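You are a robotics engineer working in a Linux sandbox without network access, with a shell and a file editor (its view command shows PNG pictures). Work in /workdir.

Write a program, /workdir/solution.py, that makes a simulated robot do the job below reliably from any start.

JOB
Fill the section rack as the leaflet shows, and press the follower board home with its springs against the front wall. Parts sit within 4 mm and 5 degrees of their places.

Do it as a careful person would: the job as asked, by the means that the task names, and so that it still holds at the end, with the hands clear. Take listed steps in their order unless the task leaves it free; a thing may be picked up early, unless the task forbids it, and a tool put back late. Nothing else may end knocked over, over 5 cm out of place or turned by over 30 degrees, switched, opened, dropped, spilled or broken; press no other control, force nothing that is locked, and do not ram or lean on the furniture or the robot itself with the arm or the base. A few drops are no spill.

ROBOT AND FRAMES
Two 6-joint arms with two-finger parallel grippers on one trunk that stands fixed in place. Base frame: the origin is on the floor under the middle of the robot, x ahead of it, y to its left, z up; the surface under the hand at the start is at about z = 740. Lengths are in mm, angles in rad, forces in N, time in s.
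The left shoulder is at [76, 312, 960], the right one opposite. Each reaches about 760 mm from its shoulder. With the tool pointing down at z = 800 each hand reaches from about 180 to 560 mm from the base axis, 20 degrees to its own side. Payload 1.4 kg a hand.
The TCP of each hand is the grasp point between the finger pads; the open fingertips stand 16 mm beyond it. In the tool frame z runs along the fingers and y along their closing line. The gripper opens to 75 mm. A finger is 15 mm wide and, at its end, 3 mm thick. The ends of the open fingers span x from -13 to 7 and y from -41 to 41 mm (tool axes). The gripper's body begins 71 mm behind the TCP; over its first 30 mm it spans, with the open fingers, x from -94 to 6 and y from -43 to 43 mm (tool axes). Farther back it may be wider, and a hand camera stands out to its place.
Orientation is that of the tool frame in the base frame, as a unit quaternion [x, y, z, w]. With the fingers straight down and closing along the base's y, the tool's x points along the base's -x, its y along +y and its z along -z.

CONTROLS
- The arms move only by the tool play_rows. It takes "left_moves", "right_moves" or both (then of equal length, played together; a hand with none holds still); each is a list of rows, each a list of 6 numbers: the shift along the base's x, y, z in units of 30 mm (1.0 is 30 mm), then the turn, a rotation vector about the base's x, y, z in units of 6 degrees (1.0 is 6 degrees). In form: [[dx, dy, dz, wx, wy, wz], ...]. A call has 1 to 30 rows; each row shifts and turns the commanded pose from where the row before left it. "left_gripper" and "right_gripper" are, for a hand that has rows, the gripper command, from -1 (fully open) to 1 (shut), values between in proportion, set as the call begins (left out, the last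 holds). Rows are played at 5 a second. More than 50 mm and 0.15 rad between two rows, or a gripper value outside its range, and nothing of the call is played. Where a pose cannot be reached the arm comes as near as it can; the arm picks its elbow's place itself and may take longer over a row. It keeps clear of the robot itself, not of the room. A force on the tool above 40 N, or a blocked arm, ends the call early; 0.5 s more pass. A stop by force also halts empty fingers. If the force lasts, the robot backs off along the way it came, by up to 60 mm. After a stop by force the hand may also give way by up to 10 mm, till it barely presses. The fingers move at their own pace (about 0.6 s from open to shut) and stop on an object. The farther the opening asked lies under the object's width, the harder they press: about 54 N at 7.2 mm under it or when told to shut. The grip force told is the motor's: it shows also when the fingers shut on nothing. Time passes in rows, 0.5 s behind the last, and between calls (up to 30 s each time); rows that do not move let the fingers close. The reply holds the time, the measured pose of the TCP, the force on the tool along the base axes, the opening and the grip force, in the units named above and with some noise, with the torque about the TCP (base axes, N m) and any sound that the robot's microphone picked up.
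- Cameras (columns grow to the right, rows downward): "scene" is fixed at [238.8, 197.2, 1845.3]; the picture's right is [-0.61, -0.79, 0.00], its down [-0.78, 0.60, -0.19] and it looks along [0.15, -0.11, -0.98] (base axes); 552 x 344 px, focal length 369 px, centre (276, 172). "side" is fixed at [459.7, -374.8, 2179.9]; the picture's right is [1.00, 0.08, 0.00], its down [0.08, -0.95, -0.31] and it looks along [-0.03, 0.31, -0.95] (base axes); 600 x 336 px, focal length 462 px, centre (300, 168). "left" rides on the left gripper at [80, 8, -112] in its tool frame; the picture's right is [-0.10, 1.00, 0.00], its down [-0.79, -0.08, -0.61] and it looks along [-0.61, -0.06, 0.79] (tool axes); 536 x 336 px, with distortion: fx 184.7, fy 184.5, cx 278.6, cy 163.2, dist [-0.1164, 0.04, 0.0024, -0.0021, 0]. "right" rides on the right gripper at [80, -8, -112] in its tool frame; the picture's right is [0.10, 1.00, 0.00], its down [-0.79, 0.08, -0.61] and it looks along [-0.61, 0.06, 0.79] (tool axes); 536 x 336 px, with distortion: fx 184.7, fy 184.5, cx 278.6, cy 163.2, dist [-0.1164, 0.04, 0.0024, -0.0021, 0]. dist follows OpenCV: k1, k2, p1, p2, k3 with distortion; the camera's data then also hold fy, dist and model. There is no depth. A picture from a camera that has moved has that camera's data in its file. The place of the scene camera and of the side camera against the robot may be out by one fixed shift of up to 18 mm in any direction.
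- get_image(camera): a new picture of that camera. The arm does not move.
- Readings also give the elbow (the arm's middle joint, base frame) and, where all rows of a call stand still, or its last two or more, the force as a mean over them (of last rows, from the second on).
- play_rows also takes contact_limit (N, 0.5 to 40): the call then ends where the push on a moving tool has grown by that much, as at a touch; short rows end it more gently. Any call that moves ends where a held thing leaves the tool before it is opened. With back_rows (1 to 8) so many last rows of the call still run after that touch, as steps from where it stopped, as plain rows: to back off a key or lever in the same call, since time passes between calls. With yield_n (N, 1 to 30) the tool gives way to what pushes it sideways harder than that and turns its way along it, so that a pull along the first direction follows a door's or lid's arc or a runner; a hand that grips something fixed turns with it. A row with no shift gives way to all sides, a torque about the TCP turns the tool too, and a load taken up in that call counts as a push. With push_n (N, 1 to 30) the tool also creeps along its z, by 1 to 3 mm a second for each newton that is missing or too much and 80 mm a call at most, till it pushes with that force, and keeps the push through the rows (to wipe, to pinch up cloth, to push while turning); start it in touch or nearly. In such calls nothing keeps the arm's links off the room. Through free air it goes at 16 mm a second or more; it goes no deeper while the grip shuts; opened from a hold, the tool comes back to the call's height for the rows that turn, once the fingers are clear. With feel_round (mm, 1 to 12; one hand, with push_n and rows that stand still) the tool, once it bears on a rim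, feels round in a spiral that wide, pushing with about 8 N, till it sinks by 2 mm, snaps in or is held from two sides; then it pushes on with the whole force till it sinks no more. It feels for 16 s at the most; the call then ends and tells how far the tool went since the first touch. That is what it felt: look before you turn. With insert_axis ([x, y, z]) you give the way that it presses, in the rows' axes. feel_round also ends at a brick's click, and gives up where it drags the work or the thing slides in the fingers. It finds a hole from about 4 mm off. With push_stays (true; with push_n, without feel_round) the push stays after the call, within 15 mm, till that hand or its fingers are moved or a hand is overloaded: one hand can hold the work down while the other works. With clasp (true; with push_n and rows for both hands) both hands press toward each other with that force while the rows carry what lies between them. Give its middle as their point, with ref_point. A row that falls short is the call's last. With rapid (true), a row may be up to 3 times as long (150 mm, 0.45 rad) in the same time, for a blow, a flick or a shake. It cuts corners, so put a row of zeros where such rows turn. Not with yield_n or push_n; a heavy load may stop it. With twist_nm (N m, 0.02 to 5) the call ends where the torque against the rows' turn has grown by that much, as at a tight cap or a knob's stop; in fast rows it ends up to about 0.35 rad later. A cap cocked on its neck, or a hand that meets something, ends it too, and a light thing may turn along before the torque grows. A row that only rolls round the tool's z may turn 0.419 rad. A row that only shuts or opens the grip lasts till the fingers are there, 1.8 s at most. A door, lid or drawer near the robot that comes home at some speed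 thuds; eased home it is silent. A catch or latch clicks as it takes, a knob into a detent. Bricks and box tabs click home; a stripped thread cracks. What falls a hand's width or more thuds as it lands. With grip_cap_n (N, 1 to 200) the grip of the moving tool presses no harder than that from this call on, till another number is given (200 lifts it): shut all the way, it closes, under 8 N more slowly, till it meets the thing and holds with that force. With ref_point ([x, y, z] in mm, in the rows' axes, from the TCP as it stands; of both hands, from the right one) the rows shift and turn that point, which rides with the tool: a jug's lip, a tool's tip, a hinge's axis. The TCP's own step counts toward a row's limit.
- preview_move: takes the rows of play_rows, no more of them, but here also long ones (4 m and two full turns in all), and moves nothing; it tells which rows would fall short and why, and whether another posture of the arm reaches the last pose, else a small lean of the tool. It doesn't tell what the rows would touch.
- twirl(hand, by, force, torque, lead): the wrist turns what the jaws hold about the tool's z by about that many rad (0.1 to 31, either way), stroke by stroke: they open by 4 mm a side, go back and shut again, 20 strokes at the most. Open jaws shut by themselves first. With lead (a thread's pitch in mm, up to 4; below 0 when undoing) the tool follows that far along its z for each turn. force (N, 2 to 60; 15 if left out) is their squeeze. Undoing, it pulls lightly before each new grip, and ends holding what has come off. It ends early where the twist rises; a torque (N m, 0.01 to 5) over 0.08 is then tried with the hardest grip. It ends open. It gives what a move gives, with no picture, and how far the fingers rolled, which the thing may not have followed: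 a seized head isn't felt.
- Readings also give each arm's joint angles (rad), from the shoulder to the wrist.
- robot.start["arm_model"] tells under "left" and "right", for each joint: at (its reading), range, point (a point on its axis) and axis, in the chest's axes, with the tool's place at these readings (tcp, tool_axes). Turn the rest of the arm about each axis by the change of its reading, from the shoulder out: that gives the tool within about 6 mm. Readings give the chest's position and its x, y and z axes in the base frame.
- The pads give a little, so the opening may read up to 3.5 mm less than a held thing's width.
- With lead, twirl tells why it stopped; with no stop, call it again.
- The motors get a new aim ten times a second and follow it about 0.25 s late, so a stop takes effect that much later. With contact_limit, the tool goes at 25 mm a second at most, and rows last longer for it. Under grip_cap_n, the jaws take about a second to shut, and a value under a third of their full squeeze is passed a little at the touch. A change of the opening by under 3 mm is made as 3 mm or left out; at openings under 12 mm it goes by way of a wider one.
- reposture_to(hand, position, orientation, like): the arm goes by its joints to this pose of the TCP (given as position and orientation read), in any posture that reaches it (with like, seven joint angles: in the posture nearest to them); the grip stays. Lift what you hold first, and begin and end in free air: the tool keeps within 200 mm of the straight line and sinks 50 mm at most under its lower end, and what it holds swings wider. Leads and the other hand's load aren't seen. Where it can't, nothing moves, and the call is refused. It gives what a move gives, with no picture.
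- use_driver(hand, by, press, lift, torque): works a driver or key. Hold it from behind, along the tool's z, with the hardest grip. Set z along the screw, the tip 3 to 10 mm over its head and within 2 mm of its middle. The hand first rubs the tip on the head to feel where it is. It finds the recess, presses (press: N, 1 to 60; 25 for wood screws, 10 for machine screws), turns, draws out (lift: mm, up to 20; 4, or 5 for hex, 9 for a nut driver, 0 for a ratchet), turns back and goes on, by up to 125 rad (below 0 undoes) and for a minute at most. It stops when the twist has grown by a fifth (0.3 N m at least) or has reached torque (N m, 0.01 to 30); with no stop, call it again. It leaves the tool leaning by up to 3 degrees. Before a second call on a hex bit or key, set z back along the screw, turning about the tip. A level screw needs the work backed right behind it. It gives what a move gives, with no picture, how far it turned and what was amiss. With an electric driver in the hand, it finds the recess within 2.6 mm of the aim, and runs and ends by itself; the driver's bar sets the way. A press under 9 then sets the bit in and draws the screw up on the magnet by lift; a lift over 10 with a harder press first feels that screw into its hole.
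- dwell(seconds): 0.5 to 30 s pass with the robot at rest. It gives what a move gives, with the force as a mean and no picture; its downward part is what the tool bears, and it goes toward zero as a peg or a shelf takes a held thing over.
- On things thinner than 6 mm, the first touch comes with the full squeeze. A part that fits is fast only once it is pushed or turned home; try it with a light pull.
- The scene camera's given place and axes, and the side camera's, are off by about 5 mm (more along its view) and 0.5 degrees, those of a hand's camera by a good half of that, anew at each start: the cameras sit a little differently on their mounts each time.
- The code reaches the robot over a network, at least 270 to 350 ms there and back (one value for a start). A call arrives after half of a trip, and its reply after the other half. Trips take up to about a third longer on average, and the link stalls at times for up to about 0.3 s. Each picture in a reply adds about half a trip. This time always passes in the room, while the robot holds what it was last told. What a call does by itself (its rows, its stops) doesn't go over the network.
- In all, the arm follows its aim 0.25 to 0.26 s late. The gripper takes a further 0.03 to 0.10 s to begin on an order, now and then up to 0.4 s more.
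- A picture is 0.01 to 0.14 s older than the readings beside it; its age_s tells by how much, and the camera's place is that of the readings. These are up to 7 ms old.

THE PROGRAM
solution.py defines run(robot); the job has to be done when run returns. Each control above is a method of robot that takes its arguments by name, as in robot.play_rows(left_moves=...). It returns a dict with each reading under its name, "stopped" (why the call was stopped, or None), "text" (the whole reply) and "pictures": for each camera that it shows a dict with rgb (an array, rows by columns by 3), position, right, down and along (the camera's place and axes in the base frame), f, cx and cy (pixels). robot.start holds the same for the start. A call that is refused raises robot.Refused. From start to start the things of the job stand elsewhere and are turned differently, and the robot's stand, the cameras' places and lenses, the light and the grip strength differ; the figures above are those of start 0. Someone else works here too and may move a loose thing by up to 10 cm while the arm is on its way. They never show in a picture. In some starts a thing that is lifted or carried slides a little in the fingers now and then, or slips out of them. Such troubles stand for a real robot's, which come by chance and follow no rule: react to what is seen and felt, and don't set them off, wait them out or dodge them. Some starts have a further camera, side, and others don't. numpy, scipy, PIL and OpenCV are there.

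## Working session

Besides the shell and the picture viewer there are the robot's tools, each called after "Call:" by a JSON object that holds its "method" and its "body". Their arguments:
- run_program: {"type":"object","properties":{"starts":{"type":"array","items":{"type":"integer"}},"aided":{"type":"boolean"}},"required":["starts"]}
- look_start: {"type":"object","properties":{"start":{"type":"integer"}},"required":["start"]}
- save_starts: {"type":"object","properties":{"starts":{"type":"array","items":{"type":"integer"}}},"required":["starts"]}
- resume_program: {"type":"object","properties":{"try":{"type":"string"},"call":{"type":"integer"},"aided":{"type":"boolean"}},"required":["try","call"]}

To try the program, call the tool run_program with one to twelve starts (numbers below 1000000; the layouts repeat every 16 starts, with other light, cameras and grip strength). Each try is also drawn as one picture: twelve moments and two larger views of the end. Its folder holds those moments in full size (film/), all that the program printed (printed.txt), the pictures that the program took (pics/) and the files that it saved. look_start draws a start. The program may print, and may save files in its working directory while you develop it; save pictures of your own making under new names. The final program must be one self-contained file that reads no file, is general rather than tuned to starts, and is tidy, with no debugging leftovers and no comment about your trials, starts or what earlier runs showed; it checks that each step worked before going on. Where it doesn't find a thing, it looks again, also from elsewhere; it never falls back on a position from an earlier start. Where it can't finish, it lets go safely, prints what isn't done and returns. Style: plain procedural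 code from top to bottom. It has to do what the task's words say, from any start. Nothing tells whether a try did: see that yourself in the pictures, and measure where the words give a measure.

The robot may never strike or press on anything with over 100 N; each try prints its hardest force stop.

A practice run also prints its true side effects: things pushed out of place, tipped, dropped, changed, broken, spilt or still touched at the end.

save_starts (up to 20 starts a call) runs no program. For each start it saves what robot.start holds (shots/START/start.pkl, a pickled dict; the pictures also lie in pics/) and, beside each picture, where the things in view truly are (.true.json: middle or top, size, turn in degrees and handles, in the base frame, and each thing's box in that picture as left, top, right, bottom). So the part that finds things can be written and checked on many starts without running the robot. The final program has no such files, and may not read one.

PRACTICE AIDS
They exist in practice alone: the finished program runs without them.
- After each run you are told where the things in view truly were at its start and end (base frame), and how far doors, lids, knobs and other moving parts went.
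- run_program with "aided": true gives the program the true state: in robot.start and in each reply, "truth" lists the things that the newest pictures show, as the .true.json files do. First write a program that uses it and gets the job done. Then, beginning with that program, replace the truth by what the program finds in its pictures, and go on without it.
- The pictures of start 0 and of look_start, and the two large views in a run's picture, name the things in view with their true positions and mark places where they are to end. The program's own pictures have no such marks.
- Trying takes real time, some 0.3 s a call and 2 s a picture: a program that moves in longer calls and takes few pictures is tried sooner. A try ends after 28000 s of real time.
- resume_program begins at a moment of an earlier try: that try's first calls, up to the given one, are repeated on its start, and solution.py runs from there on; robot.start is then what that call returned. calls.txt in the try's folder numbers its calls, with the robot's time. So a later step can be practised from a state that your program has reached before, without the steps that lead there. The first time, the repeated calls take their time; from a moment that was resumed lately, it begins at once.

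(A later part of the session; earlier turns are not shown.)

```bash
cd /workdir; ls; wc -l src/*.py; cat final.sh; cat build.sh
```

```text
__pycache__
aik.py
ba1.py
ba2.py
ba3.py
ba4.py
ba5.pkl
ba5.py
build.sh
chk.py
core.py
e60.py
e61.py
e62.py
e63.py
e64.py
e65.py
e66.py
e70.py
e71.py
e72.py
e73.py
e74.py
ed.py
ex
ex.py
final.sh
fit5.pkl
kin.py
lib0.py
mont.py
odd
odd2
pics
plan_draw.py
retr.py
runs
shots
solution.py
solution_base052.py
src
src_old
src_v2
src_v3
src_v4
src_v5
src_v6
src_v7
src_v8
src_v9
start0
summ.py
t1.py
t10.py
t11.py
t12.py
t13.py
t14.py
t15.py
t16.py
t17.py
t18.py
t19.py
t2.py
t20.py
t21.py
t22.py
t3.py
t30.py
t31.py
t32.py
t33.py
t34.py
t35.py
t36.py
t37.py
t38.py
t39.py
t4.py
t40.py
t41.py
t42.py
t43.py
t44.py
t45.py
t46.py
t5.py
t50.py
t51.py
t52.py
t53.py
t54.py
t55.py
t56.py
t57.py
t58.py
t59.py
t6.py
t60.py
t61.py
t62.py
t63.py
t64.pkl
t64.py
t65.py
t66.py
t67.py
t68.py
t69.py
t7.py
t70.py
t71.py
t72.py
t73.py
t74.py
t75.py
t76.py
t77.py
t78.py
t79.py
t8.py
t80.py
t81.py
t82.py
t83.py
t84.py
t85.py
t86.py
t87.py
t9.py
v
vis0.py
   182 src/10_geometry.py
   156 src/20_shapes.py
   323 src/30_vision.py
   305 src/35_search.py
   137 src/40_motion.py
   100 src/50_paths.py
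   334 src/60_plan.py
   178 src/65_handle.py
   185 src/70_insert.py
   199 src/80_job.py
   147 src/dbg.py
  2246 total
#!/bin/bash
cat /workdir/src/[0-8]*.py > /workdir/solution.py
python3 -m py_compile /workdir/solution.py
#!/bin/bash
# dev build: sources + helpers + the given run file
cat /workdir/src/[0-8]*.py /workdir/src/dbg.py "$@" > /workdir/solution.py
python3 -m py_compile /workdir/solution.py
```

```bash
cd /workdir; ls runs | tail -12; tail -60 runs/053_start177/out.txt
```

```text
052_start173
052_start174
052_start175
053_start176
053_start177
053_start178
053_start179
053_start180
053_start182
053_start183
053_start184
053_start185
      let go c [-195.2  -69.5   55.5] z -0.8..3.9 rot [  1.3  -2.5 -54.8] open 19
   96 set_down  73 c [-184.9  -68.4   52.5] z -1.8..-1.2 rot [  0.3   0.1 -53.4] T [-195.7  -69.9   54. ] tilt 180 foot 0 R 383 111 -92
-- section 11 at [323. 301.] left cost 0.0 G [  0.    0.  105.5] [ -0.   0. 180.] -> [-54. -66.] 0 t 3125.7
   97 grab      83 c [-195.4  -70.1   52.4] z -1.9..-1.3 rot [  0.3   0.1 -52.9] T [-195.7  -69.9   54. ] tilt 180 foot 0 R 383 111 -92
      grip 37.0
   98 lift      85 c [-195.4  -71.2   76.9] z 22.5..23.4 rot [  0.3   0.3 -52.7] T [-195.6  -70.9   79. ] tilt 180 foot 25 R 383 111 -92
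   99 insert    77/71 c [-53.7 -69.5 195.7] z 136.1..147.8 rot [-1.  -5.8 -1.2] T [-54.6 -68.9 196. ] tilt 174 foot 137 R 383 111 -92
  100 line_up   76/74 c [-56.7 -69.2 181.2] z 121.9..133.0 rot [ 0.6 -5.7  0. ] T [-56.7 -68.  182. ] tilt 175 foot 123 R 383 111 -92
      lined     c [-55.6 -69.4 180.5] z 121.3..132.3 rot [ 0.5 -5.6 -0.3] q3 100
  101 enter_rim 76/73 c [-54.5 -73.4 158.8] z 103.4..106.2 rot [-0.5 -1.2 -0.5] T [-55.5 -73.  158. ] tilt 179 foot 104 R 383 111 -92
  102 enter_sec 77/74 c [-54.1 -66.1 141.2] z 86.9..87.4 rot [-0.1  0.2 -0.1] T [-54.8 -65.  142. ] tilt 179 foot 87 R 383 111 -92
      let go c [-53.7 -67.3  70.9] z 16.5..17.4 rot [-0.7 -0.2  0.1] open 49
  103 seat_part 75/67 c [-53.6 -67.5  58.8] z 4.8..4.9 rot [-0.1  0.   0.1] T [-55.7 -67.   60. ] tilt 180 foot 6 R 383 111 -92
STATE s22 t 3207.4 calls 1174
TROUBLE a section is missing or cannot be stood up in run>work>fill_rack>fetch>pick_up
PRINT Taking a fresh look, since a section is missing or cannot be stood up.
STATE s23 t 3207.4 calls 1174
stock 52 views rac(386,114,-92) fol(482,-256,-179)
   l dq [ 0.   0.8  0.3 -1.   1.7 -0.7] sag [0.4 0.4 0. ] base [-0.6 -2.1  2.   0.  -0.  -0. ] mount [ 0.7  4.4 -3.3] [-0.   0.   0.1]
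   r dq [ 0.7  1.1  0.1 -2.5  0.4  0. ] sag [0.6 0.3 0.2] base [-2.1  0.5  1.2  0.  -0.   0. ] mount [ 1.4  0.5 -1.2] [ 0.1 -0.2  0.4]
STATE s24 t 3551.8 calls 1295
   odd: [([611.0, 256.0, 24.0], 90, [0.0, 48.0])] found 12
  104 seat_part 76/76 c [-54.4 -67.2  59. ] z 4.8..5.3 rot [-0.3 -0.1 -0.3] T [-55.7 -67.   60. ] tilt 180 foot 6 R 383 111 -92
STATE s25 t 3596.2 calls 1302
TROUBLE a section is missing or cannot be stood up in run>work>fill_rack>fetch>pick_up
PRINT Taking a fresh look, since a section is missing or cannot be stood up.
STATE s26 t 3596.2 calls 1302
stock 52 views rac(386,114,-92) fol(482,-256,-179)
   l dq [ 0.   0.8  0.3 -1.   1.7 -0.7] sag [0.4 0.5 0. ] base [-0.6 -2.1  2.1  0.  -0.  -0. ] mount [ 0.7  4.4 -3.4] [0.  0.  0.1]
   r dq [ 0.7  1.1  0.1 -2.5  0.4  0. ] sag [0.6 0.3 0.1] base [-2.1  0.5  1.   0.  -0.   0. ] mount [ 1.4  0.7 -1.2] [ 0.1 -0.2  0.4]
STATE s27 t 3932.2 calls 1422
   odd: [([611.0, 256.0, 24.0], 90, [0.0, 48.0])] found 12
  105 seat_part 75/80 c [-54.3 -67.3  59.1] z 4.8..5.4 rot [-0.3 -0.2 -0.5] T [-55.7 -67.   60. ] tilt 180 foot 6 R 383 111 -92
STATE s28 t 3976.7 calls 1429
TROUBLE a section is missing or cannot be stood up in run>work>fill_rack>fetch>pick_up
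PRINT Taking a fresh look, since a section is missing or cannot be stood up.
STATE s29 t 3976.7 calls 1429
stock 53 views rac(386,115,-92) fol(482,-256,-179)
   l dq [ 0.   0.8  0.3 -1.   1.7 -0.7] sag [0.4 0.5 0. ] base [-0.6 -2.2  2.1  0.  -0.  -0. ] mount [ 0.7  4.4 -3.3] [0.  0.  0.1]
   r dq [ 0.7  1.1  0.1 -2.5  0.4  0. ] sag [0.6 0.3 0.1] base [-2.1  0.5  0.8  0.  -0.   0. ] mount [ 1.4  0.7 -1.2] [ 0.1 -0.2  0.4]
STATE s30 t 4326.6 calls 1551
   odd: [([611.0, 256.0, 24.0], 90, [0.0, 48.0])] found 12
  106 seat_part 75/76 c [-54.6 -67.2  59.1] z 4.7..5.5 rot [-0.4 -0.3 -0.6] T [-55.7 -67.   60. ] tilt 180 foot 6 R 383 111 -92
STATE s31 t 4370.9 calls 1558
TROUBLE a section is missing or cannot be stood up in run>work>fill_rack>fetch>pick_up
PRINT Taking a fresh look, since a section is missing or cannot be stood up.
STATE s32 t 4370.9 calls 1558
stock 52 views rac(386,115,-92) fol(482,-256,-179)
   l dq [ 0.   0.8  0.3 -1.1  1.7 -0.7] sag [0.4 0.5 0. ] base [-0.6 -2.2  2.1  0.  -0.  -0. ] mount [ 0.7  4.4 -3.4] [0.  0.  0.1]
   r dq [ 0.7  1.1  0.  -2.5  0.4 -0. ] sag [0.7 0.4 0.1] base [-2.   0.5  0.6  0.  -0.   0. ] mount [ 1.3  0.8 -1.3] [ 0.1 -0.2  0.4]
STATE s33 t 4712.2 calls 1678
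   odd: [([611.0, 256.0, 24.0], 90, [0.0, 48.0])] found 12
  107 seat_part 75/76 c [-54.4 -67.2  59.1] z 4.7..5.6 rot [-0.4 -0.3 -0.6] T [-55.7 -67.   60. ] tilt 180 foot 6 R 383 111 -92
STATE s34 t 4756.6 calls 1685
TROUBLE a section is missing or cannot be stood up in run>work>fill_rack>fetch>pick_up
PRINT Taking a fresh look, since a section is missing or cannot be stood up.
STATE s35 t 4756.6 calls 1685
STATE s36 t 4770.7 calls 1689
PRINT Not done: still to go in: section, follower.
VERDICT [416.5   0.   88. ] [1, 2, 1, 1, 2, 1, 1, 0, 0, 2, 51, 416]
```

```bash
cd /workdir; grep -n -E "DROP|TROUBLE|odd:|^-- |STATE" runs/053_start177/out.txt | head -80
```

```text
1:STATE s1 t 0.0 calls 0
5:STATE s2 t 106.5 calls 44
6:   odd: [] found 13
7:-- section 6 at [303. -11.] right cost 0.9 G [  0.    0.  105.5] [180.   0. 180.] -> [ 305. -144.] 105 t 153.7
12:DROP at [302.0, -155.8, 974.2]
13:TROUBLE the right arm stopped short: test drop in run>work>bring_rack_near>move>set_down>travel>follow>play
15:STATE s3 t 182.4 calls 59
20:STATE s4 t 523.3 calls 179
21:   odd: [([611.0, 256.0, 24.0], 90, [0.0, 48.0])] found 12
22:-- rack 0 at [490.  81.] left cost 7.4 G [   0.  -119.5  114. ] [180.   0. 180.] -> [370.  61.] -89 t 571.6
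23:TROUBLE the rack is not where it should be in run>work>bring_rack_near>drag>grab>look
27:STATE s5 t 581.8 calls 186
31:STATE s6 t 935.3 calls 311
32:   odd: [([611.0, 256.0, 24.0], 90, [0.0, 48.0])] found 12
33:-- section 2 at [331. 270.] left cost 0.3 G [  0.    0.  105.5] [180.   0. 180.] -> [325. 314.] 90 t 986.4
41:-- rack 0 at [498. 116.] left cost 7.6 G [   0.  -119.5  114. ] [180.   0. 180.] -> [378. 116.] -92 t 1054.2
45:STATE s7 t 1088.5 calls 352
46:-- separator 9 at [472. 494.] left cost 0.3 G [-24.3   0.   82.6] [180.  10. 180.] -> [ 0. 62.] 0 t 1095.9
58:STATE s8 t 1197.1 calls 400
59:-- separator 10 at [474. 426.] left cost 0.0 G [ 0.   0.  82.5] [180.   0. 180.] -> [ 0. 11.] 0 t 1203.7
71:STATE s9 t 1302.2 calls 449
72:-- separator 11 at [474. 462.] left cost 0.0 G [ 0.   0.  82.5] [180.   0. 180.] -> [  0. -40.] 0 t 1311.2
99:STATE s10 t 1581.3 calls 581
100:-- section 1 at [400. 313.] left cost 0.3 G [  0.    0.2 103.8] [  -0.    0. -175.] -> [-54.  88.] 0 t 1581.3
111:STATE s11 t 1688.1 calls 630
112:-- section 2 at [318. 313.] left cost 1.0 G [ -7.2  -0.  105.6] [ -0. -20. 180.] -> [54. 88.] 0 t 1688.1
123:STATE s12 t 1795.9 calls 672
124:-- section 3 at [477. 339.] left cost 0.0 G [  0.1  -0.  105.5] [ -0.  -5. 180.] -> [-54.  37.] 0 t 1795.9
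129:DROP at [386.9, 259.6, 1080.1]
130:TROUBLE the left arm stopped short: test drop in run>work>fill_rack>insert>travel>follow>play
132:STATE s13 t 1836.8 calls 688
136:STATE s14 t 2184.4 calls 806
137:   odd: [([359.0, 318.0, 764.0], 90, [740.0, 788.0]), ([611.0, 256.0, 24.0], 90, [0.0, 48.0])] found 13
138:TROUBLE a section lies on the rack and cannot be taken in run>work>clear_rack
140:STATE s15 t 2184.4 calls 807
144:STATE s16 t 2573.3 calls 931
145:   odd: [([359.0, 318.0, 764.0], 90, [740.0, 788.0]), ([611.0, 256.0, 24.0], 90, [0.0, 48.0])] found 12
147:STATE s17 t 2618.4 calls 938
148:-- section 8 at [562. 337.] left cost 0.3 G [ -0.   -0.2 103.8] [  0.   0. 175.] -> [-54.  37.] 180 t 2618.4
159:STATE s18 t 2707.8 calls 975
160:-- section 6 at [ 409. -155.] left cost 2.4 G [  6.2  -0.2 104.2] [ -2.9  29.9 174.2] -> [54. 37.] 180 t 2715.4
171:STATE s19 t 2810.2 calls 1012
172:-- section 7 at [ 492. -125.] right cost 0.9 G [  0.9  -0.2 104. ] [-178.2   19.9 -174.7] -> [ 54. -15.] 180 t 2819.7
183:STATE s20 t 2900.8 calls 1051
184:-- section 9 at [ 585. -118.] right cost 4.5 G [  0.4  -0.8 102.2] [  0.9  -4.9 170. ] -> [305. -64.] -166 t 2900.8
192:-- section 9 at [302. -66.] left cost 0.2 G [  0.1  -0.  105.5] [ -0.  -5. 180.] -> [-54. -15.] 0 t 2969.1
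203:STATE s21 t 3049.8 calls 1110
204:-- lying section 11 at [360. 321.] left cost 6.1 G [-52.5   6.   50.9] [ -90.  -30. -180.] -> [325. 314.] -146 t 3059.9
212:-- section 11 at [323. 301.] left cost 0.0 G [  0.    0.  105.5] [ -0.   0. 180.] -> [-54. -66.] 0 t 3125.7
223:STATE s22 t 3207.4 calls 1174
224:TROUBLE a section is missing or cannot be stood up in run>work>fill_rack>fetch>pick_up
226:STATE s23 t 3207.4 calls 1174
230:STATE s24 t 3551.8 calls 1295
231:   odd: [([611.0, 256.0, 24.0], 90, [0.0, 48.0])] found 12
233:STATE s25 t 3596.2 calls 1302
234:TROUBLE a section is missing or cannot be stood up in run>work>fill_rack>fetch>pick_up
236:STATE s26 t 3596.2 calls 1302
240:STATE s27 t 3932.2 calls 1422
241:   odd: [([611.0, 256.0, 24.0], 90, [0.0, 48.0])] found 12
243:STATE s28 t 3976.7 calls 1429
244:TROUBLE a section is missing or cannot be stood up in run>work>fill_rack>fetch>pick_up
246:STATE s29 t 3976.7 calls 1429
250:STATE s30 t 4326.6 calls 1551
251:   odd: [([611.0, 256.0, 24.0], 90, [0.0, 48.0])] found 12
253:STATE s31 t 4370.9 calls 1558
254:TROUBLE a section is missing or cannot be stood up in run>work>fill_rack>fetch>pick_up
256:STATE s32 t 4370.9 calls 1558
260:STATE s33 t 4712.2 calls 1678
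261:   odd: [([611.0, 256.0, 24.0], 90, [0.0, 48.0])] found 12
263:STATE s34 t 4756.6 calls 1685
264:TROUBLE a section is missing or cannot be stood up in run>work>fill_rack>fetch>pick_up
266:STATE s35 t 4756.6 calls 1685
267:STATE s36 t 4770.7 calls 1689
```

```bash
cd /workdir; cat src/10_geometry.py src/20_shapes.py
```

```text
from itertools import islice, product

import cv2
import numpy as np
from scipy.fft import fft2, ifft2
from scipy.ndimage import gaussian_filter
from scipy.spatial import cKDTree
from scipy.spatial.transform import Rotation

HANDS = ('left', 'right')
TABLE = 740.0
DOWN = np.diag([-1.0, 1.0, -1.0, 1.0])


class Trouble(Exception):
    """A step has not worked out."""


def need(condition, otherwise):
    if not condition:
        raise Trouble(otherwise)


# ---------------------------------------------------------------- poses

def pose(R=np.eye(3), p=(0, 0, 0)):
    M = np.eye(4)
    M[:3, :3], M[:3, 3] = R, p
    return M


def shift(x=0.0, y=0.0, z=0.0):
    return pose(p=(x, y, z))


def twist(v):
    """Pose from a shift (mm) and a rotation vector (rad)."""
    return pose(cv2.Rodrigues(np.array(v[3:], float))[0], v[:3])


def turn(x=0.0, y=0.0, z=0.0):
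    """Pose from a rotation vector in degrees."""
    return twist(np.r_[0, 0, 0, np.radians([x, y, z])])


def about(axis, angles):
    """Poses turned about one axis (0, 1 or 2) by angles in rad."""
    M = np.zeros(np.shape(angles) + (4, 4)) + np.eye(4)
    a, b = (axis + 1) % 3, (axis + 2) % 3
    M[..., a, a] = M[..., b, b] = np.cos(angles)
    M[..., b, a], M[..., a, b] = np.sin(angles), -np.sin(angles)
    return M


def untwist(M):
    return np.r_[M[:3, 3], Rotation.from_matrix(M[:3, :3]).as_rotvec()]


def inverse(M):
    return pose(M[:3, :3].T, -M[:3, :3].T @ M[:3, 3])


def carry(M):
    """The matrix that takes a twist in the frame M to the same motion as a twist in M's parent frame."""
    A = np.kron(np.eye(2), M[:3, :3])
    A[:3, 3:] = np.cross(M[:3, 3], M[:3, :3].T).T
    return A


def apply(M, points):
    return np.asarray(points, float) @ np.swapaxes(M[..., :3, :3], -1, -2) + M[..., None, :3, 3]


def spread_of(x, y, z, about_x, about_y, about_z):
    return np.r_[x, y, z, np.radians([about_x, about_y, about_z])]


def yaw_of(M):
    return np.degrees(np.arctan2(M[1, 0], M[0, 0]))


def upright(M, z):
    return shift(M[0, 3], M[1, 3], z) @ turn(z=yaw_of(M))


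def grid(x0, x1, y0, y1, z0, z1, step=20.0):
    axes = [np.linspace(a, b, int(np.ceil((b - a) / step)) + 1) for a, b in ((x0, x1), (y0, y1), (z0, z1))]
    return np.stack(np.meshgrid(*axes), -1).reshape(-1, 3)


def between(A, B, step=10.0):
    """Poses on the straight way from A to B, without A."""
    v = untwist(inverse(A) @ B)
    n = int(max(np.linalg.norm(v[:3]), 200 * np.linalg.norm(v[3:])) / step) + 1
    return np.array([A @ twist(v * k / n) for k in range(1, n + 1)])


# ---------------------------------------------------------------- arms

SIDE = {'left': 1, 'right': -1}
Q_LOW = np.array([-2.583, -1.536, 0.035, -1.536, 0.035, -2.059])
Q_HIGH = np.array([3.019, 2.059, 3.054, 1.536, 3.107, 2.059])
UPPER_ARM, FOREARM, FOREARM_BEND = 264.0, np.hypot(245, 60), np.arctan2(60, 245)
WRIST_LINK, WRIST_RADIUS, WRIST_TO_TCP = 74.0, 70.0, np.array([44.0, 0.0, 166.35])


def other(hand):
    return HANDS[hand == 'left']


def shoulder(hand):
    return np.array([60.0, 300.0 * SIDE[hand], 960.0])


def forward(hand, q):
    """Tool poses for joint angles (..., 6)."""
    s, q = SIDE[hand], np.asarray(q, float)
    heading, fore = -s * q[..., 0], q[..., 1] + q[..., 2] - FOREARM_BEND
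    lean = np.pi - q[..., 1] - q[..., 2] - q[..., 3]
    r = 20 + UPPER_ARM * np.sin(q[..., 1]) + FOREARM * np.sin(fore) + WRIST_LINK * np.sin(lean)
    z = UPPER_ARM * np.cos(q[..., 1]) + FOREARM * np.cos(fore) - WRIST_LINK * np.cos(lean)
    M = about(2, heading) @ about(1, -lean) @ about(0, s * (q[..., 4] - np.pi / 2)) @ about(2, s * q[..., 5]) @ DOWN
    M[..., :3, 3] = (np.stack([r * np.cos(heading), r * np.sin(heading), z], -1)
                     + shoulder(hand) + M[..., :3, :3] @ WRIST_TO_TCP)
    return M


def backward(hand, M):
    """Joint angles for tool poses (..., 4, 4); the elbow is past its end where they are too far."""
    s, R = SIDE[hand], M[..., :3, :3]
    w = M[..., :3, 3] - R @ WRIST_TO_TCP - shoulder(hand)
    heading = np.arctan2(w[..., 1], w[..., 0])
    c, n, d = np.cos(heading), np.sin(heading), R[..., 2]
    lean = np.arctan2(d[..., 0] * c + d[..., 1] * n, -d[..., 2])
    r = np.hypot(w[..., 0], w[..., 1]) - 20 - WRIST_LINK * np.sin(lean)
    z = w[..., 2] + WRIST_LINK * np.cos(lean)
    bend = np.arccos(np.clip((r * r + z * z - UPPER_ARM ** 2 - FOREARM ** 2) / (2 * UPPER_ARM * FOREARM), -1, 1))
    q2 = np.arctan2(r, z) - np.arctan2(FOREARM * np.sin(bend), UPPER_ARM + FOREARM * np.cos(bend))
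    q3 = np.where(bend > 0.2, bend + FOREARM_BEND, -1.0)
    q4 = np.pi - lean - q2 - bend - FOREARM_BEND
    q5 = np.pi / 2 + s * np.arcsin(np.clip(d[..., 1] * c - d[..., 0] * n, -1, 1))
    x0 = np.stack([-np.cos(lean) * c, -np.cos(lean) * n, -np.sin(lean)], -1)
    q6 = -s * np.arctan2((np.cross(x0, R[..., 0]) * d).sum(-1), (x0 * R[..., 0]).sum(-1))
    return np.stack([-s * heading, q2, q3, q4, q5, q6], -1)


def slack(q):
    """How far (rad) the joints are from their nearest end."""
    return np.minimum(q - Q_LOW, Q_HIGH - q).min(-1)


def loads(q):
    """The arm's own weight on shoulder, elbow and wrist, each about 1 when stretched out."""
    upper, fore, hand = np.sin(q[..., 1]), np.sin(q[..., 1] + q[..., 2] - 0.15), np.sin(q[..., 1:4].sum(-1))
    return np.stack([0.55 * upper + 0.4 * fore + 0.1 * hand, 0.8 * fore + 0.25 * hand, hand], -1)


# An arm's calibration: where the hand truly is, against what the motors read.
OFFSET, SAG, BASE, MOUNT, TRIM = slice(0, 6), slice(6, 9), slice(9, 15), slice(15, 21), slice(21, 27)
TRIM_SPREAD = spread_of(0.6, 0.6, 0.6, 0.2, 0.2, 0.2)
ARM_SPREAD = np.r_[np.radians([0.6, 0.8, 0.8, 3.5, 2.5, 3.0]), np.radians([0.5] * 3), spread_of(12, 8, 4, 0.4, 0.6, 0.1),
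                   spread_of(2, 2, 3, 0.3, 0.3, 0.3), TRIM_SPREAD]


def joint_error(cal, q):
    error = np.zeros_like(q) + cal[OFFSET]
    error[..., 1:4] += cal[SAG] * (loads(q) - [0.6, 0.7, 0.0])
    return error


def base_of(hand, cal):
    return shift(*shoulder(hand)) @ twist(cal[BASE]) @ shift(*-shoulder(hand))


def true_tool(hand, cal, q):
    return base_of(hand, cal) @ forward(hand, q + joint_error(cal, q)) @ twist(cal[TRIM])


def joints_for(hand, cal, M):
    """Motor angles that put the tool truly at M."""
    q = backward(hand, inverse(base_of(hand, cal)) @ M @ inverse(twist(cal[TRIM])))
    return q - joint_error(cal, q - cal[OFFSET])


# ---------------------------------------------------------------- shapes
# Each thing has its origin in the middle of its foot, x along its length and z up.
# The rack's x runs along the separators and its front wall is at -y. The follower's springs are at its -y.

RACK_HEIGHT, RACK_FLOOR, RACK_INNER = 116.0, 6.0, (109.0, 114.0)
SLOTS = (62.4, 11.0, -40.4)
HALF = {'rack': (121, 125), 'separator': (113, 1), 'follower': (108, 5), 'stand': (74, 22),
        'section': (54, 24), 'leaning section': (54, 24), 'tipped section': (54, 24), 'lying section': (54, 54)}
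HEIGHT = {'rack': RACK_HEIGHT, 'separator': 88.0, 'follower': 108.0,
          'section': 108.0, 'leaning section': 108.0, 'tipped section': 108.0, 'lying section': 48.0}
FOOT = {kind: TABLE + 8 * (kind in ('separator', 'follower')) for kind in HEIGHT}
NOTCH = 19.4
PLAIN, TOP, GROOVE = 0, 1, 2

# A finger from its tip back: z, thickness and the x of its slanted edge, in the tool frame.
FINGER = np.array([(16, 2.5, -3), (0, 6.5, -9), (-20, 12.5, -25), (-40, 20.5, -43), (-52, 24, -60), (-62, 24, -94)])


def box(x0, x1, y0, y1, z0, z1):
    return [(x0, y0, z0), (x1, y1, z1)]


def outline(x, y, z, style):
    """A level rectangle, run so that its inside lies to the left."""
    c = [(-x, -y, z), (x, -y, z), (x, y, z), (-x, y, z)]
    return [(c[k], c[(k + 1) % 4], style) for k in range(4)]


def shape_of(kind):
    """Edges (from, to, style) and solid boxes of a thing."""
    (x, y), h = HALF[kind], HEIGHT[kind]
    edges = outline(x, y, 0, PLAIN) + [((s * x, t * y, 0), (s * x, t * y, h), PLAIN) for s in (-1, 1) for t in (-1, 1)]
    boxes = [box(-x, x, -y, y, 0, h)]
    if kind == 'rack':
        a, b = RACK_INNER
        edges += outline(x, y, h, TOP) + [(q, p, style) for p, q, style in outline(a, b, h, TOP)]
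        boxes = [box(-x, -a, -y, y, 0, h), box(a, x, -y, y, 0, h), box(-a, a, -y, -b, 0, h), box(-a, a, b, y, 0, h),
                 box(-14, 14, -b, b, 0, RACK_FLOOR), box(-a, -93, -b, b, 0, RACK_FLOOR), box(93, a, -b, b, 0, RACK_FLOOR)]
        for s in (-1, 1):
            edges += [((s * 14, -s * b, RACK_FLOOR), (s * 14, s * b, RACK_FLOOR), TOP),
                      ((s * 93, s * b, RACK_FLOOR), (s * 93, -s * b, RACK_FLOOR), TOP),
                      ((16, s * b, 0), (91, s * b, 0), PLAIN), ((-16, s * b, 0), (-91, s * b, 0), PLAIN)]
            edges += [((s * a, slot, 22), (s * a, slot, h - 8), GROOVE) for slot in SLOTS]
    elif kind == 'leaning section':
        edges = [e for e in edges if e[0][0] == e[1][0]] + [((s * x, -y, h), (s * x, y, h), PLAIN) for s in (-1, 1)]
        boxes = [box(-x, x, -0.3, 0.3, 0, h)]
        for s, z in product((-1, 1), (0, h)):
            edges += [((-36, s * NOTCH, z), (36, s * NOTCH, z), PLAIN)]
        for s in (-1, 1):
            edges += [((s * 51, t, 3), (s * 51, t, h - 3), PLAIN) for t in (-0.3, 0.3)]
            edges += [((-51, t, 54 + s * 51), (51, t, 54 + s * 51), PLAIN) for t in (-0.3, 0.3)]
            boxes += [box(s * 52.5 - 1.5, s * 52.5 + 1.5, -y, y, 0, h), box(-x, x, -NOTCH, NOTCH, 52.5 + s * 52.5, 55.5 + s * 52.5)]
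    elif kind == 'section':
        edges = [e for e in edges if e[0][0] == e[1][0]]
        boxes = [box(-x, x, -NOTCH, NOTCH, 0, h), box(-x, -46, -y, y, 0, h), box(46, x, -y, y, 0, h)]
        for s in (-1, 1):
            edges += [((s * x, -s * y, h), (s * x, s * y, h), TOP),
                      ((s * 36, s * NOTCH, h), (-s * 36, s * NOTCH, h), TOP),
                      ((s * 53, s * y, h), (s * 47, s * y, h), TOP), ((-s * 47, s * y, h), (-s * 53, s * y, h), TOP),
                      ((s * 36, s * NOTCH, 0), (-s * 36, s * NOTCH, 0), PLAIN)]
    elif kind == 'tipped section':
        edges = outline(x, y, 0, PLAIN) + outline(x, y, h, TOP)
        edges += [((s * x, t * NOTCH, 18), (s * x, t * NOTCH, h - 18), PLAIN) for s in (-1, 1) for t in (-1, 1)]
        boxes = [box(-x, x, -NOTCH, NOTCH, 0, h), box(-x, x, -y, y, 0, 8), box(-x, x, -y, y, h - 8, h)]
    elif kind == 'lying section':
        edges = [e for e in edges if e[0][0] == e[1][0]]
        boxes = [box(-x, x, -y, y, 0, 24), box(-x, -51, -y, y, 0, h), box(51, x, -y, y, 0, h),
                 box(-x, x, -y, -51, 0, 24 + NOTCH), box(-x, x, 51, y, 0, 24 + NOTCH)]
        edges += outline(51, 51, 24.3, PLAIN)
        for s in (-1, 1):
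            edges += [((s * x, -s * y, h), (s * x, s * y, h), TOP),
                      ((s * 36, s * y, 24 + NOTCH), (-s * 36, s * y, 24 + NOTCH), TOP),
                      ((s * 36, s * y, 24 - NOTCH), (-s * 36, s * y, 24 - NOTCH), PLAIN)]
    else:
        edges += outline(x, y, h, TOP)
    return edges, boxes


def sampled(kind, step=5.0):
    """Points along the edges of a thing with their directions and styles, and its boxes."""
    edges, boxes = shape_of(kind)
    points, along, styles, numbers = [], [], [], []
    for number, (p, q, style) in enumerate(edges):
        d = np.subtract(q, p)
        n = max(2, int(np.linalg.norm(d) / step))
        points += [p + d * (k + 0.5) / n for k in range(n)]
        along += [d / np.linalg.norm(d)] * n
        styles += [style] * n
        numbers += [number] * n
    return {'points': np.array(points), 'along': np.array(along), 'style': np.array(styles),
            'edge': np.array(numbers), 'boxes': np.array(boxes, float)}


SHAPES = {kind: sampled(kind) for kind in HEIGHT}


def finger_points(side, opening):
    return np.array([(x, side * (opening / 2 + y), z) for z, thick, back in FINGER
                     for x in (back, 7) for y in (0, thick)], float)


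def hand_boxes(opening):
    w = opening / 2
    return np.array([box(-94, 8, -46, 46, -220, -62), box(60, 102, -28, 28, -133, -89), box(-10, 7, -w - 7, w + 7, -5, 16),
                     box(-30, 7, -w - 14, w + 14, -25, -5), box(-62, 7, -w - 24, w + 24, -62, -25)], float)


BODY = np.r_[grid(-94, 8, -46, 46, -101, -62), grid(55, 107, -33, 33, -138, -84), grid(-80, -8, -36, 36, -200, -125, 40)]
CORNERS = [(x, s * y, z) for s in (-1, 1)
           for x, y, z in ((102, 28, -133), (102, 28, -89), (-94, 46, -62), (-25, 42, -20), (0, 32, 16), (-80, 0, -200))]


def hand_points(opening):
    z = np.linspace(16, -62, 27)
    thick, back = (np.interp(-z, -FINGER[:, 0], FINGER[:, k]) for k in (1, 2))
    return np.concatenate([BODY] + [np.c_[7 + (back - 7) * u, side * (opening / 2 + thick * v), z]
                                    for side in (-1, 1) for u, v in ((0, 0), (0, 1), (0.5, 0.5), (1, 0))])


def body_room(hand, q):
    """How far the hand and its camera keep from the robot's shoulders and from the wider deck below them."""
    X = apply(forward(hand, q), CORNERS)
    return np.minimum(np.maximum(X[..., 0] - 170, X[..., 2] - 910), X[..., 0] - 110).min(-1)


def thing_points(kind):
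    (x, y), h = HALF[kind], HEIGHT[kind]
    return grid(-x, x, -y, y, 0, h, 15.0)


def middle_of(kind, M):
    return apply(M, [(0, 0, HEIGHT[kind] / 2)])[0]


def foot_points(kind):
    x, y = HALF[kind]
    return grid(-x, x, -y, y, 0, 0, 15.0)


def clearance(points, solids):
    """Least distance of points (..., n, 3) from the table and from solids (kind, pose); below 0 inside."""
    least = points[..., 2].min(-1) - TABLE
    for kind, M in solids:
        local = apply(inverse(M), points)
        for low, high in SHAPES[kind]['boxes']:
            out = np.abs(local - (low + high) / 2) - (high - low) / 2
            least = np.minimum(least, (np.linalg.norm(np.maximum(out, 0), axis=-1) + np.minimum(out.max(-1), 0)).min(-1))
    return least


def gap(points, kind, M):
    """Least level distance of points (..., n, 3) from the ground that a thing covers."""
    out = np.abs(apply(inverse(M), points)[..., :2]) - HALF[kind]
    return np.linalg.norm(np.maximum(out, 0), axis=-1).min(-1)
```

```bash
cd /workdir; cat src/30_vision.py
```

```text
# ---------------------------------------------------------------- pictures

def project(view, X):
    """Pixels of points in the camera's frame, and their derivatives by those points."""
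    z = np.maximum(X[:, 2], 1.0)
    x, y = X[:, 0] / z, X[:, 1] / z
    k1, k2, p1, p2, k3 = view['dist']
    r2 = np.minimum(x * x + y * y, 9.0)
    g, dg = 1 + r2 * (k1 + r2 * (k2 + r2 * k3)), 2 * (k1 + r2 * (2 * k2 + 3 * r2 * k3))
    uv = np.c_[x * g + 2 * p1 * x * y + p2 * (r2 + 2 * x * x), y * g + p1 * (r2 + 2 * y * y) + 2 * p2 * x * y]
    a, b, c = g + dg * x * x, dg * x * y, g + dg * y * y
    D = np.stack([np.c_[a, b, -a * x - b * y], np.c_[b, c, -b * x - c * y]], 1) / z[:, None, None]
    return uv * view['focal'] + view['centre'], D * view['focal'][:, None]


def camera_of(picture):
    axes = np.array([picture['right'], picture['down'], picture['along']]).T
    return pose(Rotation.from_matrix(axes).as_matrix(), picture['position'])


def smoothed(rgb):
    image = cv2.GaussianBlur(rgb.astype(np.float32), (0, 0), 0.6)
    return image * (190 / np.percentile(image, 97))


def make_view(W, hand, picture):
    """A hand camera's picture with the arms' joints and the pixels that its own gripper leaves free."""
    joints = dict(W['joints'])
    joints[hand] = backward(hand, camera_of(picture) @ inverse(W['mount'][hand]))
    view = {'hand': hand, 'joints': joints, 'opening': dict(W['opening']), 'image': smoothed(picture['rgb']),
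            'dist': picture['dist'], 'focal': np.array([picture['f'], picture['fy']]),
            'centre': np.array([picture['cx'], picture['cy']]) - 0.5}
    free = np.ones(view['image'].shape[:2], np.uint8)
    body = [(x, y, z) for x in (-40, 8) for y in (-46, 46) for z in (-62, -125)]
    to_camera = inverse(W['mount'][hand] @ twist(W['cal'][hand][MOUNT]))
    for points in (finger_points(-1, W['opening'][hand]), finger_points(1, W['opening'][hand]), body):
        uv = project(view, apply(to_camera, points))[0]
        cv2.fillConvexPoly(free, cv2.convexHull(np.round(uv).astype(np.int32)), 0)
    view['free'] = cv2.erode(free, np.ones((7, 7), np.uint8), borderValue=0)
    return view


def pixels_at(image, uv):
    u, v = np.clip(uv + 0.5, 0, np.subtract(image.shape[1::-1], 1)).astype(int).T
    return image[v, u]


def is_free(view, uv):
    return pixels_at(view['free'], uv) > 0


def is_hidden(points, eye, solids, beyond=1.0):
    """Which rays from the eye meet one of the solids (boxes, pose) before they reach their points."""
    hidden = np.zeros(len(points), bool)
    for boxes, M in solids:
        back = inverse(M)
        start = apply(back, [eye])
        ray = (apply(back, points) - start + 1e-9).T[:, None]
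        t0, t1 = (boxes[:, 0] + 0.2 - start).T[..., None] / ray, (boxes[:, 1] - 0.2 - start).T[..., None] / ray
        enter, leave = np.minimum(t0, t1).max(0), np.maximum(t0, t1).min(0)
        hidden |= ((enter < leave) & (leave > 0) & (enter < beyond)).any(0)
    return hidden


def is_doubled(uv, normal, length, owner, edge):
    """Which points of a thing fall on another of its edges that shows at a larger scale."""
    a, b = cKDTree(uv).query_pairs(6, output_type='ndarray').T
    same = ((owner[a] == owner[b]) & (edge[a] != edge[b]) & (np.abs((normal[a] * normal[b]).sum(1)) > 0.95)
            & (np.abs(((uv[a] - uv[b]) * normal[a]).sum(1)) < 1))
    return np.isin(np.arange(len(uv)), np.where(length[a] < length[b], a, b)[same])


def find_edges(view, uv, normal, style, reach):
    """Offset (px) of the likeliest picture edge along each normal, and a weight for it."""
    steps = np.arange(-np.ceil(reach.max()) - 2.5, np.ceil(reach.max()) + 2.6, 0.5)
    colour = 0
    for aside in (-1.2, 0, 1.2):
        xy = uv[:, None] + normal[:, None] * steps[:, None] + aside * (normal[:, ::-1] * [1, -1])[:, None]
        xy = xy.astype(np.float32)
        colour = colour + cv2.remap(view['image'], xy[..., 0], xy[..., 1], cv2.INTER_LINEAR,
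                                    borderMode=cv2.BORDER_REPLICATE) / 3
    change = colour[:, 6:-2] - colour[:, 2:-6]
    strength = np.linalg.norm(change, axis=2)
    strength = np.where(((style == TOP) & (reach > 3))[:, None] & (change[..., 0] > 0), 0.25 * strength, strength)
    groove = 1.5 * (colour[:, :-8, 0] + colour[:, 8:, 0] - 2 * colour[:, 4:-4, 0])
    strength = np.where((style == GROOVE)[:, None], np.maximum(groove, 0), strength)
    steps = steps[5:-5]
    before, here, after = strength[:, :-2], strength[:, 1:-1], strength[:, 2:]
    score = ((here >= before) & (here > after) & (np.abs(steps) <= reach[:, None])) * np.minimum(here, 40)
    score = score * np.exp(-(steps / reach[:, None]) ** 2)
    at = np.arange(len(uv)), score.argmax(1)
    fine = 0.25 * (before[at] - after[at]) / np.minimum(before[at] - 2 * here[at] + after[at], -1e-6)
    return steps[at[1]] + np.clip(fine, -0.25, 0.25), np.clip((here[at] - 5) / 14, 0, 1) * (score[at] > 0)


# ---------------------------------------------------------------- the estimate of arms and things
# One Kalman filter holds both arms' calibrations and the poses of all things. A held thing's pose is
# kept in its tool's frame.

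ARM_AT = {'left': slice(0, 27), 'right': slice(27, 54)}


def standing(kind, mm, degrees):
    """How unsure the pose of a thing is that stands on the table or in its stand."""
    sway = {'separator': 1.5, 'follower': 0.8}.get(kind, 0.05)
    return spread_of(mm, mm, 0.1, sway, 0.05, degrees)


def unsettle(W, things, frame, spread):
    """Allow for these things having moved together, by a twist of a frame given beside their poses."""
    A = np.zeros((len(W['cov']), 6))
    for thing in things:
        A[thing['at']] = carry(inverse(thing['pose']) @ frame) * spread
    W['cov'] = W['cov'] + A @ A.T


def put_at(W, thing, M, spread, frame=None):
    """Forget what was known of a thing's pose."""
    thing['pose'] = M
    W['cov'][thing['at'], :] = W['cov'][:, thing['at']] = 0
    unsettle(W, [thing], M if frame is None else frame, spread)


def add_thing(W, kind, M, spread):
    n = len(W['cov'])
    W['cov'] = np.pad(W['cov'], (0, 6))
    thing = {'at': slice(n, n + 6), 'kind': kind, 'hand': None, 'place': None, 'seen': (0, 0.0)}
    put_at(W, thing, M, spread)
    W['things'].append(thing)
    return thing


def forget(W, things):
    kept = [t for t in W['things'] if t not in things]
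    at = np.r_[tuple(ARM_AT.values()) + tuple(t['at'] for t in kept)]
    W['things'], W['cov'] = kept, W['cov'][np.ix_(at, at)]
    for number, thing in enumerate(kept):
        thing['at'] = slice(54 + 6 * number, 60 + 6 * number)


def rack_of(W):
    return W['things'][0]


def held_by(W, hand):
    return next((t for t in W['things'] if t['hand'] == hand), None)


def free_hands(W):
    return [hand for hand in HANDS if not held_by(W, hand)]


def placed(W):
    return [t for t in W['things'] if t['place'] is not None and not t['hand']]


def loose(W, kind=None):
    return [t for t in W['things'][1:] if t['place'] is None and not t['hand'] and kind in (None, t['kind'])]


def moved_to(W, thing, M, spread):
    """Note that a standing thing is now at about M. The rack takes its parts along."""
    things = [thing] + placed(W) * (thing['kind'] == 'rack')
    motion = twist(untwist(M @ inverse(thing['pose'])))
    for t in things:
        t['pose'] = motion @ t['pose']
    unsettle(W, things, M, spread)


def tool_of(W, hand):
    return true_tool(hand, W['cal'][hand], W['joints'][hand])


def pose_of(W, thing):
    return tool_of(W, thing['hand']) @ thing['pose'] if thing['hand'] else thing['pose']


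def eye_of(W, view):
    hand = view['hand']
    cal = W['cal'][hand]
    return true_tool(hand, cal, view['joints'][hand]) @ W['mount'][hand] @ twist(cal[MOUNT])


def tool_slopes(hand, cal, q):
    """The tool's twist in its own frame per unit of each calibration value."""
    moved = inverse(true_tool(hand, cal, q)) @ np.array([true_tool(hand, cal + d, q) for d in np.eye(len(cal)) * 1e-5])
    return np.c_[moved[:, :3, 3], moved[:, 2, 1], moved[:, 0, 2], moved[:, 1, 0]].T / 1e-5


def slopes_in(M, points, pull):
    """Change of pull . point per twist of the frame M, for points that ride in it."""
    local = pull @ M[:3, :3]
    return np.c_[local, np.cross(apply(inverse(M), points), local)]


def edge_points(W, view, things, dx):
    """The edge points of things that a view should show, with the estimate moved by dx."""
    hand = view['hand']
    if 'slopes' not in view:
        view['slopes'] = {h: tool_slopes(h, W['cal'][h], view['joints'][h]) for h in HANDS}
    cal = {h: W['cal'][h] + dx[ARM_AT[h]] for h in HANDS}
    tools = {h: true_tool(h, cal[h], view['joints'][h]) for h in HANDS}
    eye = tools[hand] @ W['mount'][hand] @ twist(cal[hand][MOUNT])
    poses = {id(t): tools.get(t['hand'], np.eye(4)) @ t['pose'] @ twist(dx[t['at']]) for t in W['things']}
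    frames = [poses[id(t)] for t in things]
    shapes = [SHAPES[t['kind']] for t in things]
    owner = np.repeat(np.arange(len(things)), [len(shape['edge']) for shape in shapes])
    points = np.concatenate([apply(M, shape['points']) for M, shape in zip(frames, shapes)])
    along = np.concatenate([shape['along'] @ M[:3, :3].T for M, shape in zip(frames, shapes)])
    style, edge = (np.concatenate([shape[key] for shape in shapes]) for key in ('style', 'edge'))
    X = apply(inverse(eye), points)
    uv, D = project(view, X)
    tangent = np.einsum('nij,nj->ni', D, along @ eye[:3, :3])
    length = np.linalg.norm(tangent, axis=1)
    keep = (X[:, 2] > 20) & (length > 0.15) & is_free(view, uv)
    solids = [(SHAPES[t['kind']]['boxes'], poses[id(t)]) for t in W['things']]
    solids += [(hand_boxes(view['opening'][h]), tools[h]) for h in HANDS if h != hand]
    keep[keep] = ~is_hidden(points[keep], eye[:3, 3], solids)
    for number, t in enumerate(things):
        if t['kind'] == 'separator':
            # of a thin board's twin edges only the outline counts, and its ends don't when it is seen edge-on
            if abs(apply(inverse(frames[number]), [eye[:3, 3]])[0, 1]) < 30:
                keep &= (owner != number) | (np.abs(along @ frames[number][:3, 0]) > 0.9)
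            mine = keep & (owner == number)
            keep[mine] = ~is_hidden(points[mine], eye[:3, 3], [(shapes[number]['boxes'], frames[number])], np.inf)
    normal = tangent[:, ::-1] * [-1, 1] / (length[:, None] + 1e-9)
    keep[keep] = ~is_doubled(uv[keep], normal[keep], length[keep], owner[keep], edge[keep])
    points, owner, normal = points[keep], owner[keep], normal[keep]
    pull = np.einsum('ni,nij->nj', normal, D[keep]) @ eye[:3, :3].T
    J = np.zeros((len(points), len(dx)))
    J[:, ARM_AT[hand]] = -slopes_in(tools[hand], points, pull) @ view['slopes'][hand]
    J[:, ARM_AT[hand]][:, MOUNT] = -slopes_in(eye, points, pull)
    for number, t in enumerate(things):
        mine, carrier = owner == number, t['hand']
        if carrier:
            J[mine, ARM_AT[carrier]] += slopes_in(tools[carrier], points[mine], pull[mine]) @ view['slopes'][carrier]
        J[mine, t['at']] = slopes_in(frames[number], points[mine], pull[mine])
    return uv[keep], normal, style[keep], J, owner, edge[keep]


def fit(W, views, things, dx, reaches):
    """Move the estimate until the things' edges lie on those of the views.

    Returns the move, the new covariance, and each thing's count of points and share of matched ones."""
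    prior = np.linalg.inv(W['cov'])
    for limit in reaches:
        rows = []
        for view in views:
            uv, normal, style, J, owner, edge = edge_points(W, view, things, dx)
            if len(uv):
                doubt = np.sqrt(((J @ W['cov']) * J).sum(1))
                reach = np.clip(3 * doubt + 1, 2, limit)
                offset, weight = find_edges(view, uv, normal, style, reach)
                # points of one edge share their errors
                _, group, size = np.unique(owner * 100 + edge, return_inverse=True, return_counts=True)
                rows.append((J, offset, weight, owner, reach, 1 / (0.25 + 0.06 * size[group])))
        if not rows:
            return dx, W['cov'], [(0, 0.0)] * len(things)
        J, offset, weight, owner, reach, trust = (np.concatenate(column) for column in zip(*rows))
        step = np.zeros_like(dx)
        for _ in range(4):
            w = trust * weight / (1 + ((offset - J @ step) / (reach / 3)) ** 2)
            information = prior + J.T @ (J * w[:, None])
            step = np.linalg.solve(information, J.T @ (w * offset) - prior @ dx)
        dx = dx + step
    match = np.minimum(2 * weight, 1) * np.exp(-(offset - J @ step) ** 2)
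    seen = [(int((owner == k).sum()), match[owner == k].sum() / max(1, (owner == k).sum())) for k in range(len(things))]
    return dx, np.linalg.inv(information), seen


def age_trims(W, joints):
    """The small remainder of an arm's calibration holds only near the posture where it was seen."""
    for hand in HANDS:
        keep = np.exp(-0.03 - np.linalg.norm(joints[hand] - W['trimmed_at'][hand]) / 0.4)
        at = slice(ARM_AT[hand].start + TRIM.start, ARM_AT[hand].stop)
        W['cal'][hand][TRIM] *= keep
        W['cov'][at, :] *= keep
        W['cov'][:, at] *= keep
        W['cov'][at, at] += np.diag((1 - keep ** 2) * TRIM_SPREAD ** 2)
    W['trimmed_at'] = joints


def merit(seen):
    return sum(count * (share - 0.3) for count, share in seen)


def is_seen(thing, least=0.45):
    count, share = thing['seen']
    return count >= 15 and share > least


def update(W, views, things, tries=1):
    """Take views of one moment into the estimate. Things that don't show where expected are left out."""
    age_trims(W, views[0]['joints'])
    root = np.linalg.cholesky(W['cov'])
    starts = [root @ W['random'].normal(size=len(root)) * (k > 0) for k in range(tries)]
    dx, cov, seen = max((fit(W, views, things, start, (14, 9, 6, 4, 2.5, 2)) for start in starts),
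                        key=lambda result: merit(result[2]))
    for thing, result in zip(things, seen):
        thing['seen'] = result
    good = [t for t in things if is_seen(t)]
    if good:
        dx, cov, _ = fit(W, views, good, dx, (2.5, 2))
        W['cov'] = (cov + cov.T) / 2
        for hand in HANDS:
            W['cal'][hand] += dx[ARM_AT[hand]]
        for thing in W['things']:
            thing['pose'] = thing['pose'] @ twist(dx[thing['at']])
    return merit(seen)


def fork(W):
    """A copy of the estimate to try something on."""
    return dict(W, cal={hand: W['cal'][hand].copy() for hand in HANDS}, cov=W['cov'].copy(),
                things=[dict(thing) for thing in W['things']])


def adopt(W, trial):
    for thing, copy in zip(W['things'], trial['things']):
        thing.update(copy)
    W.update(trial, things=W['things'])
```

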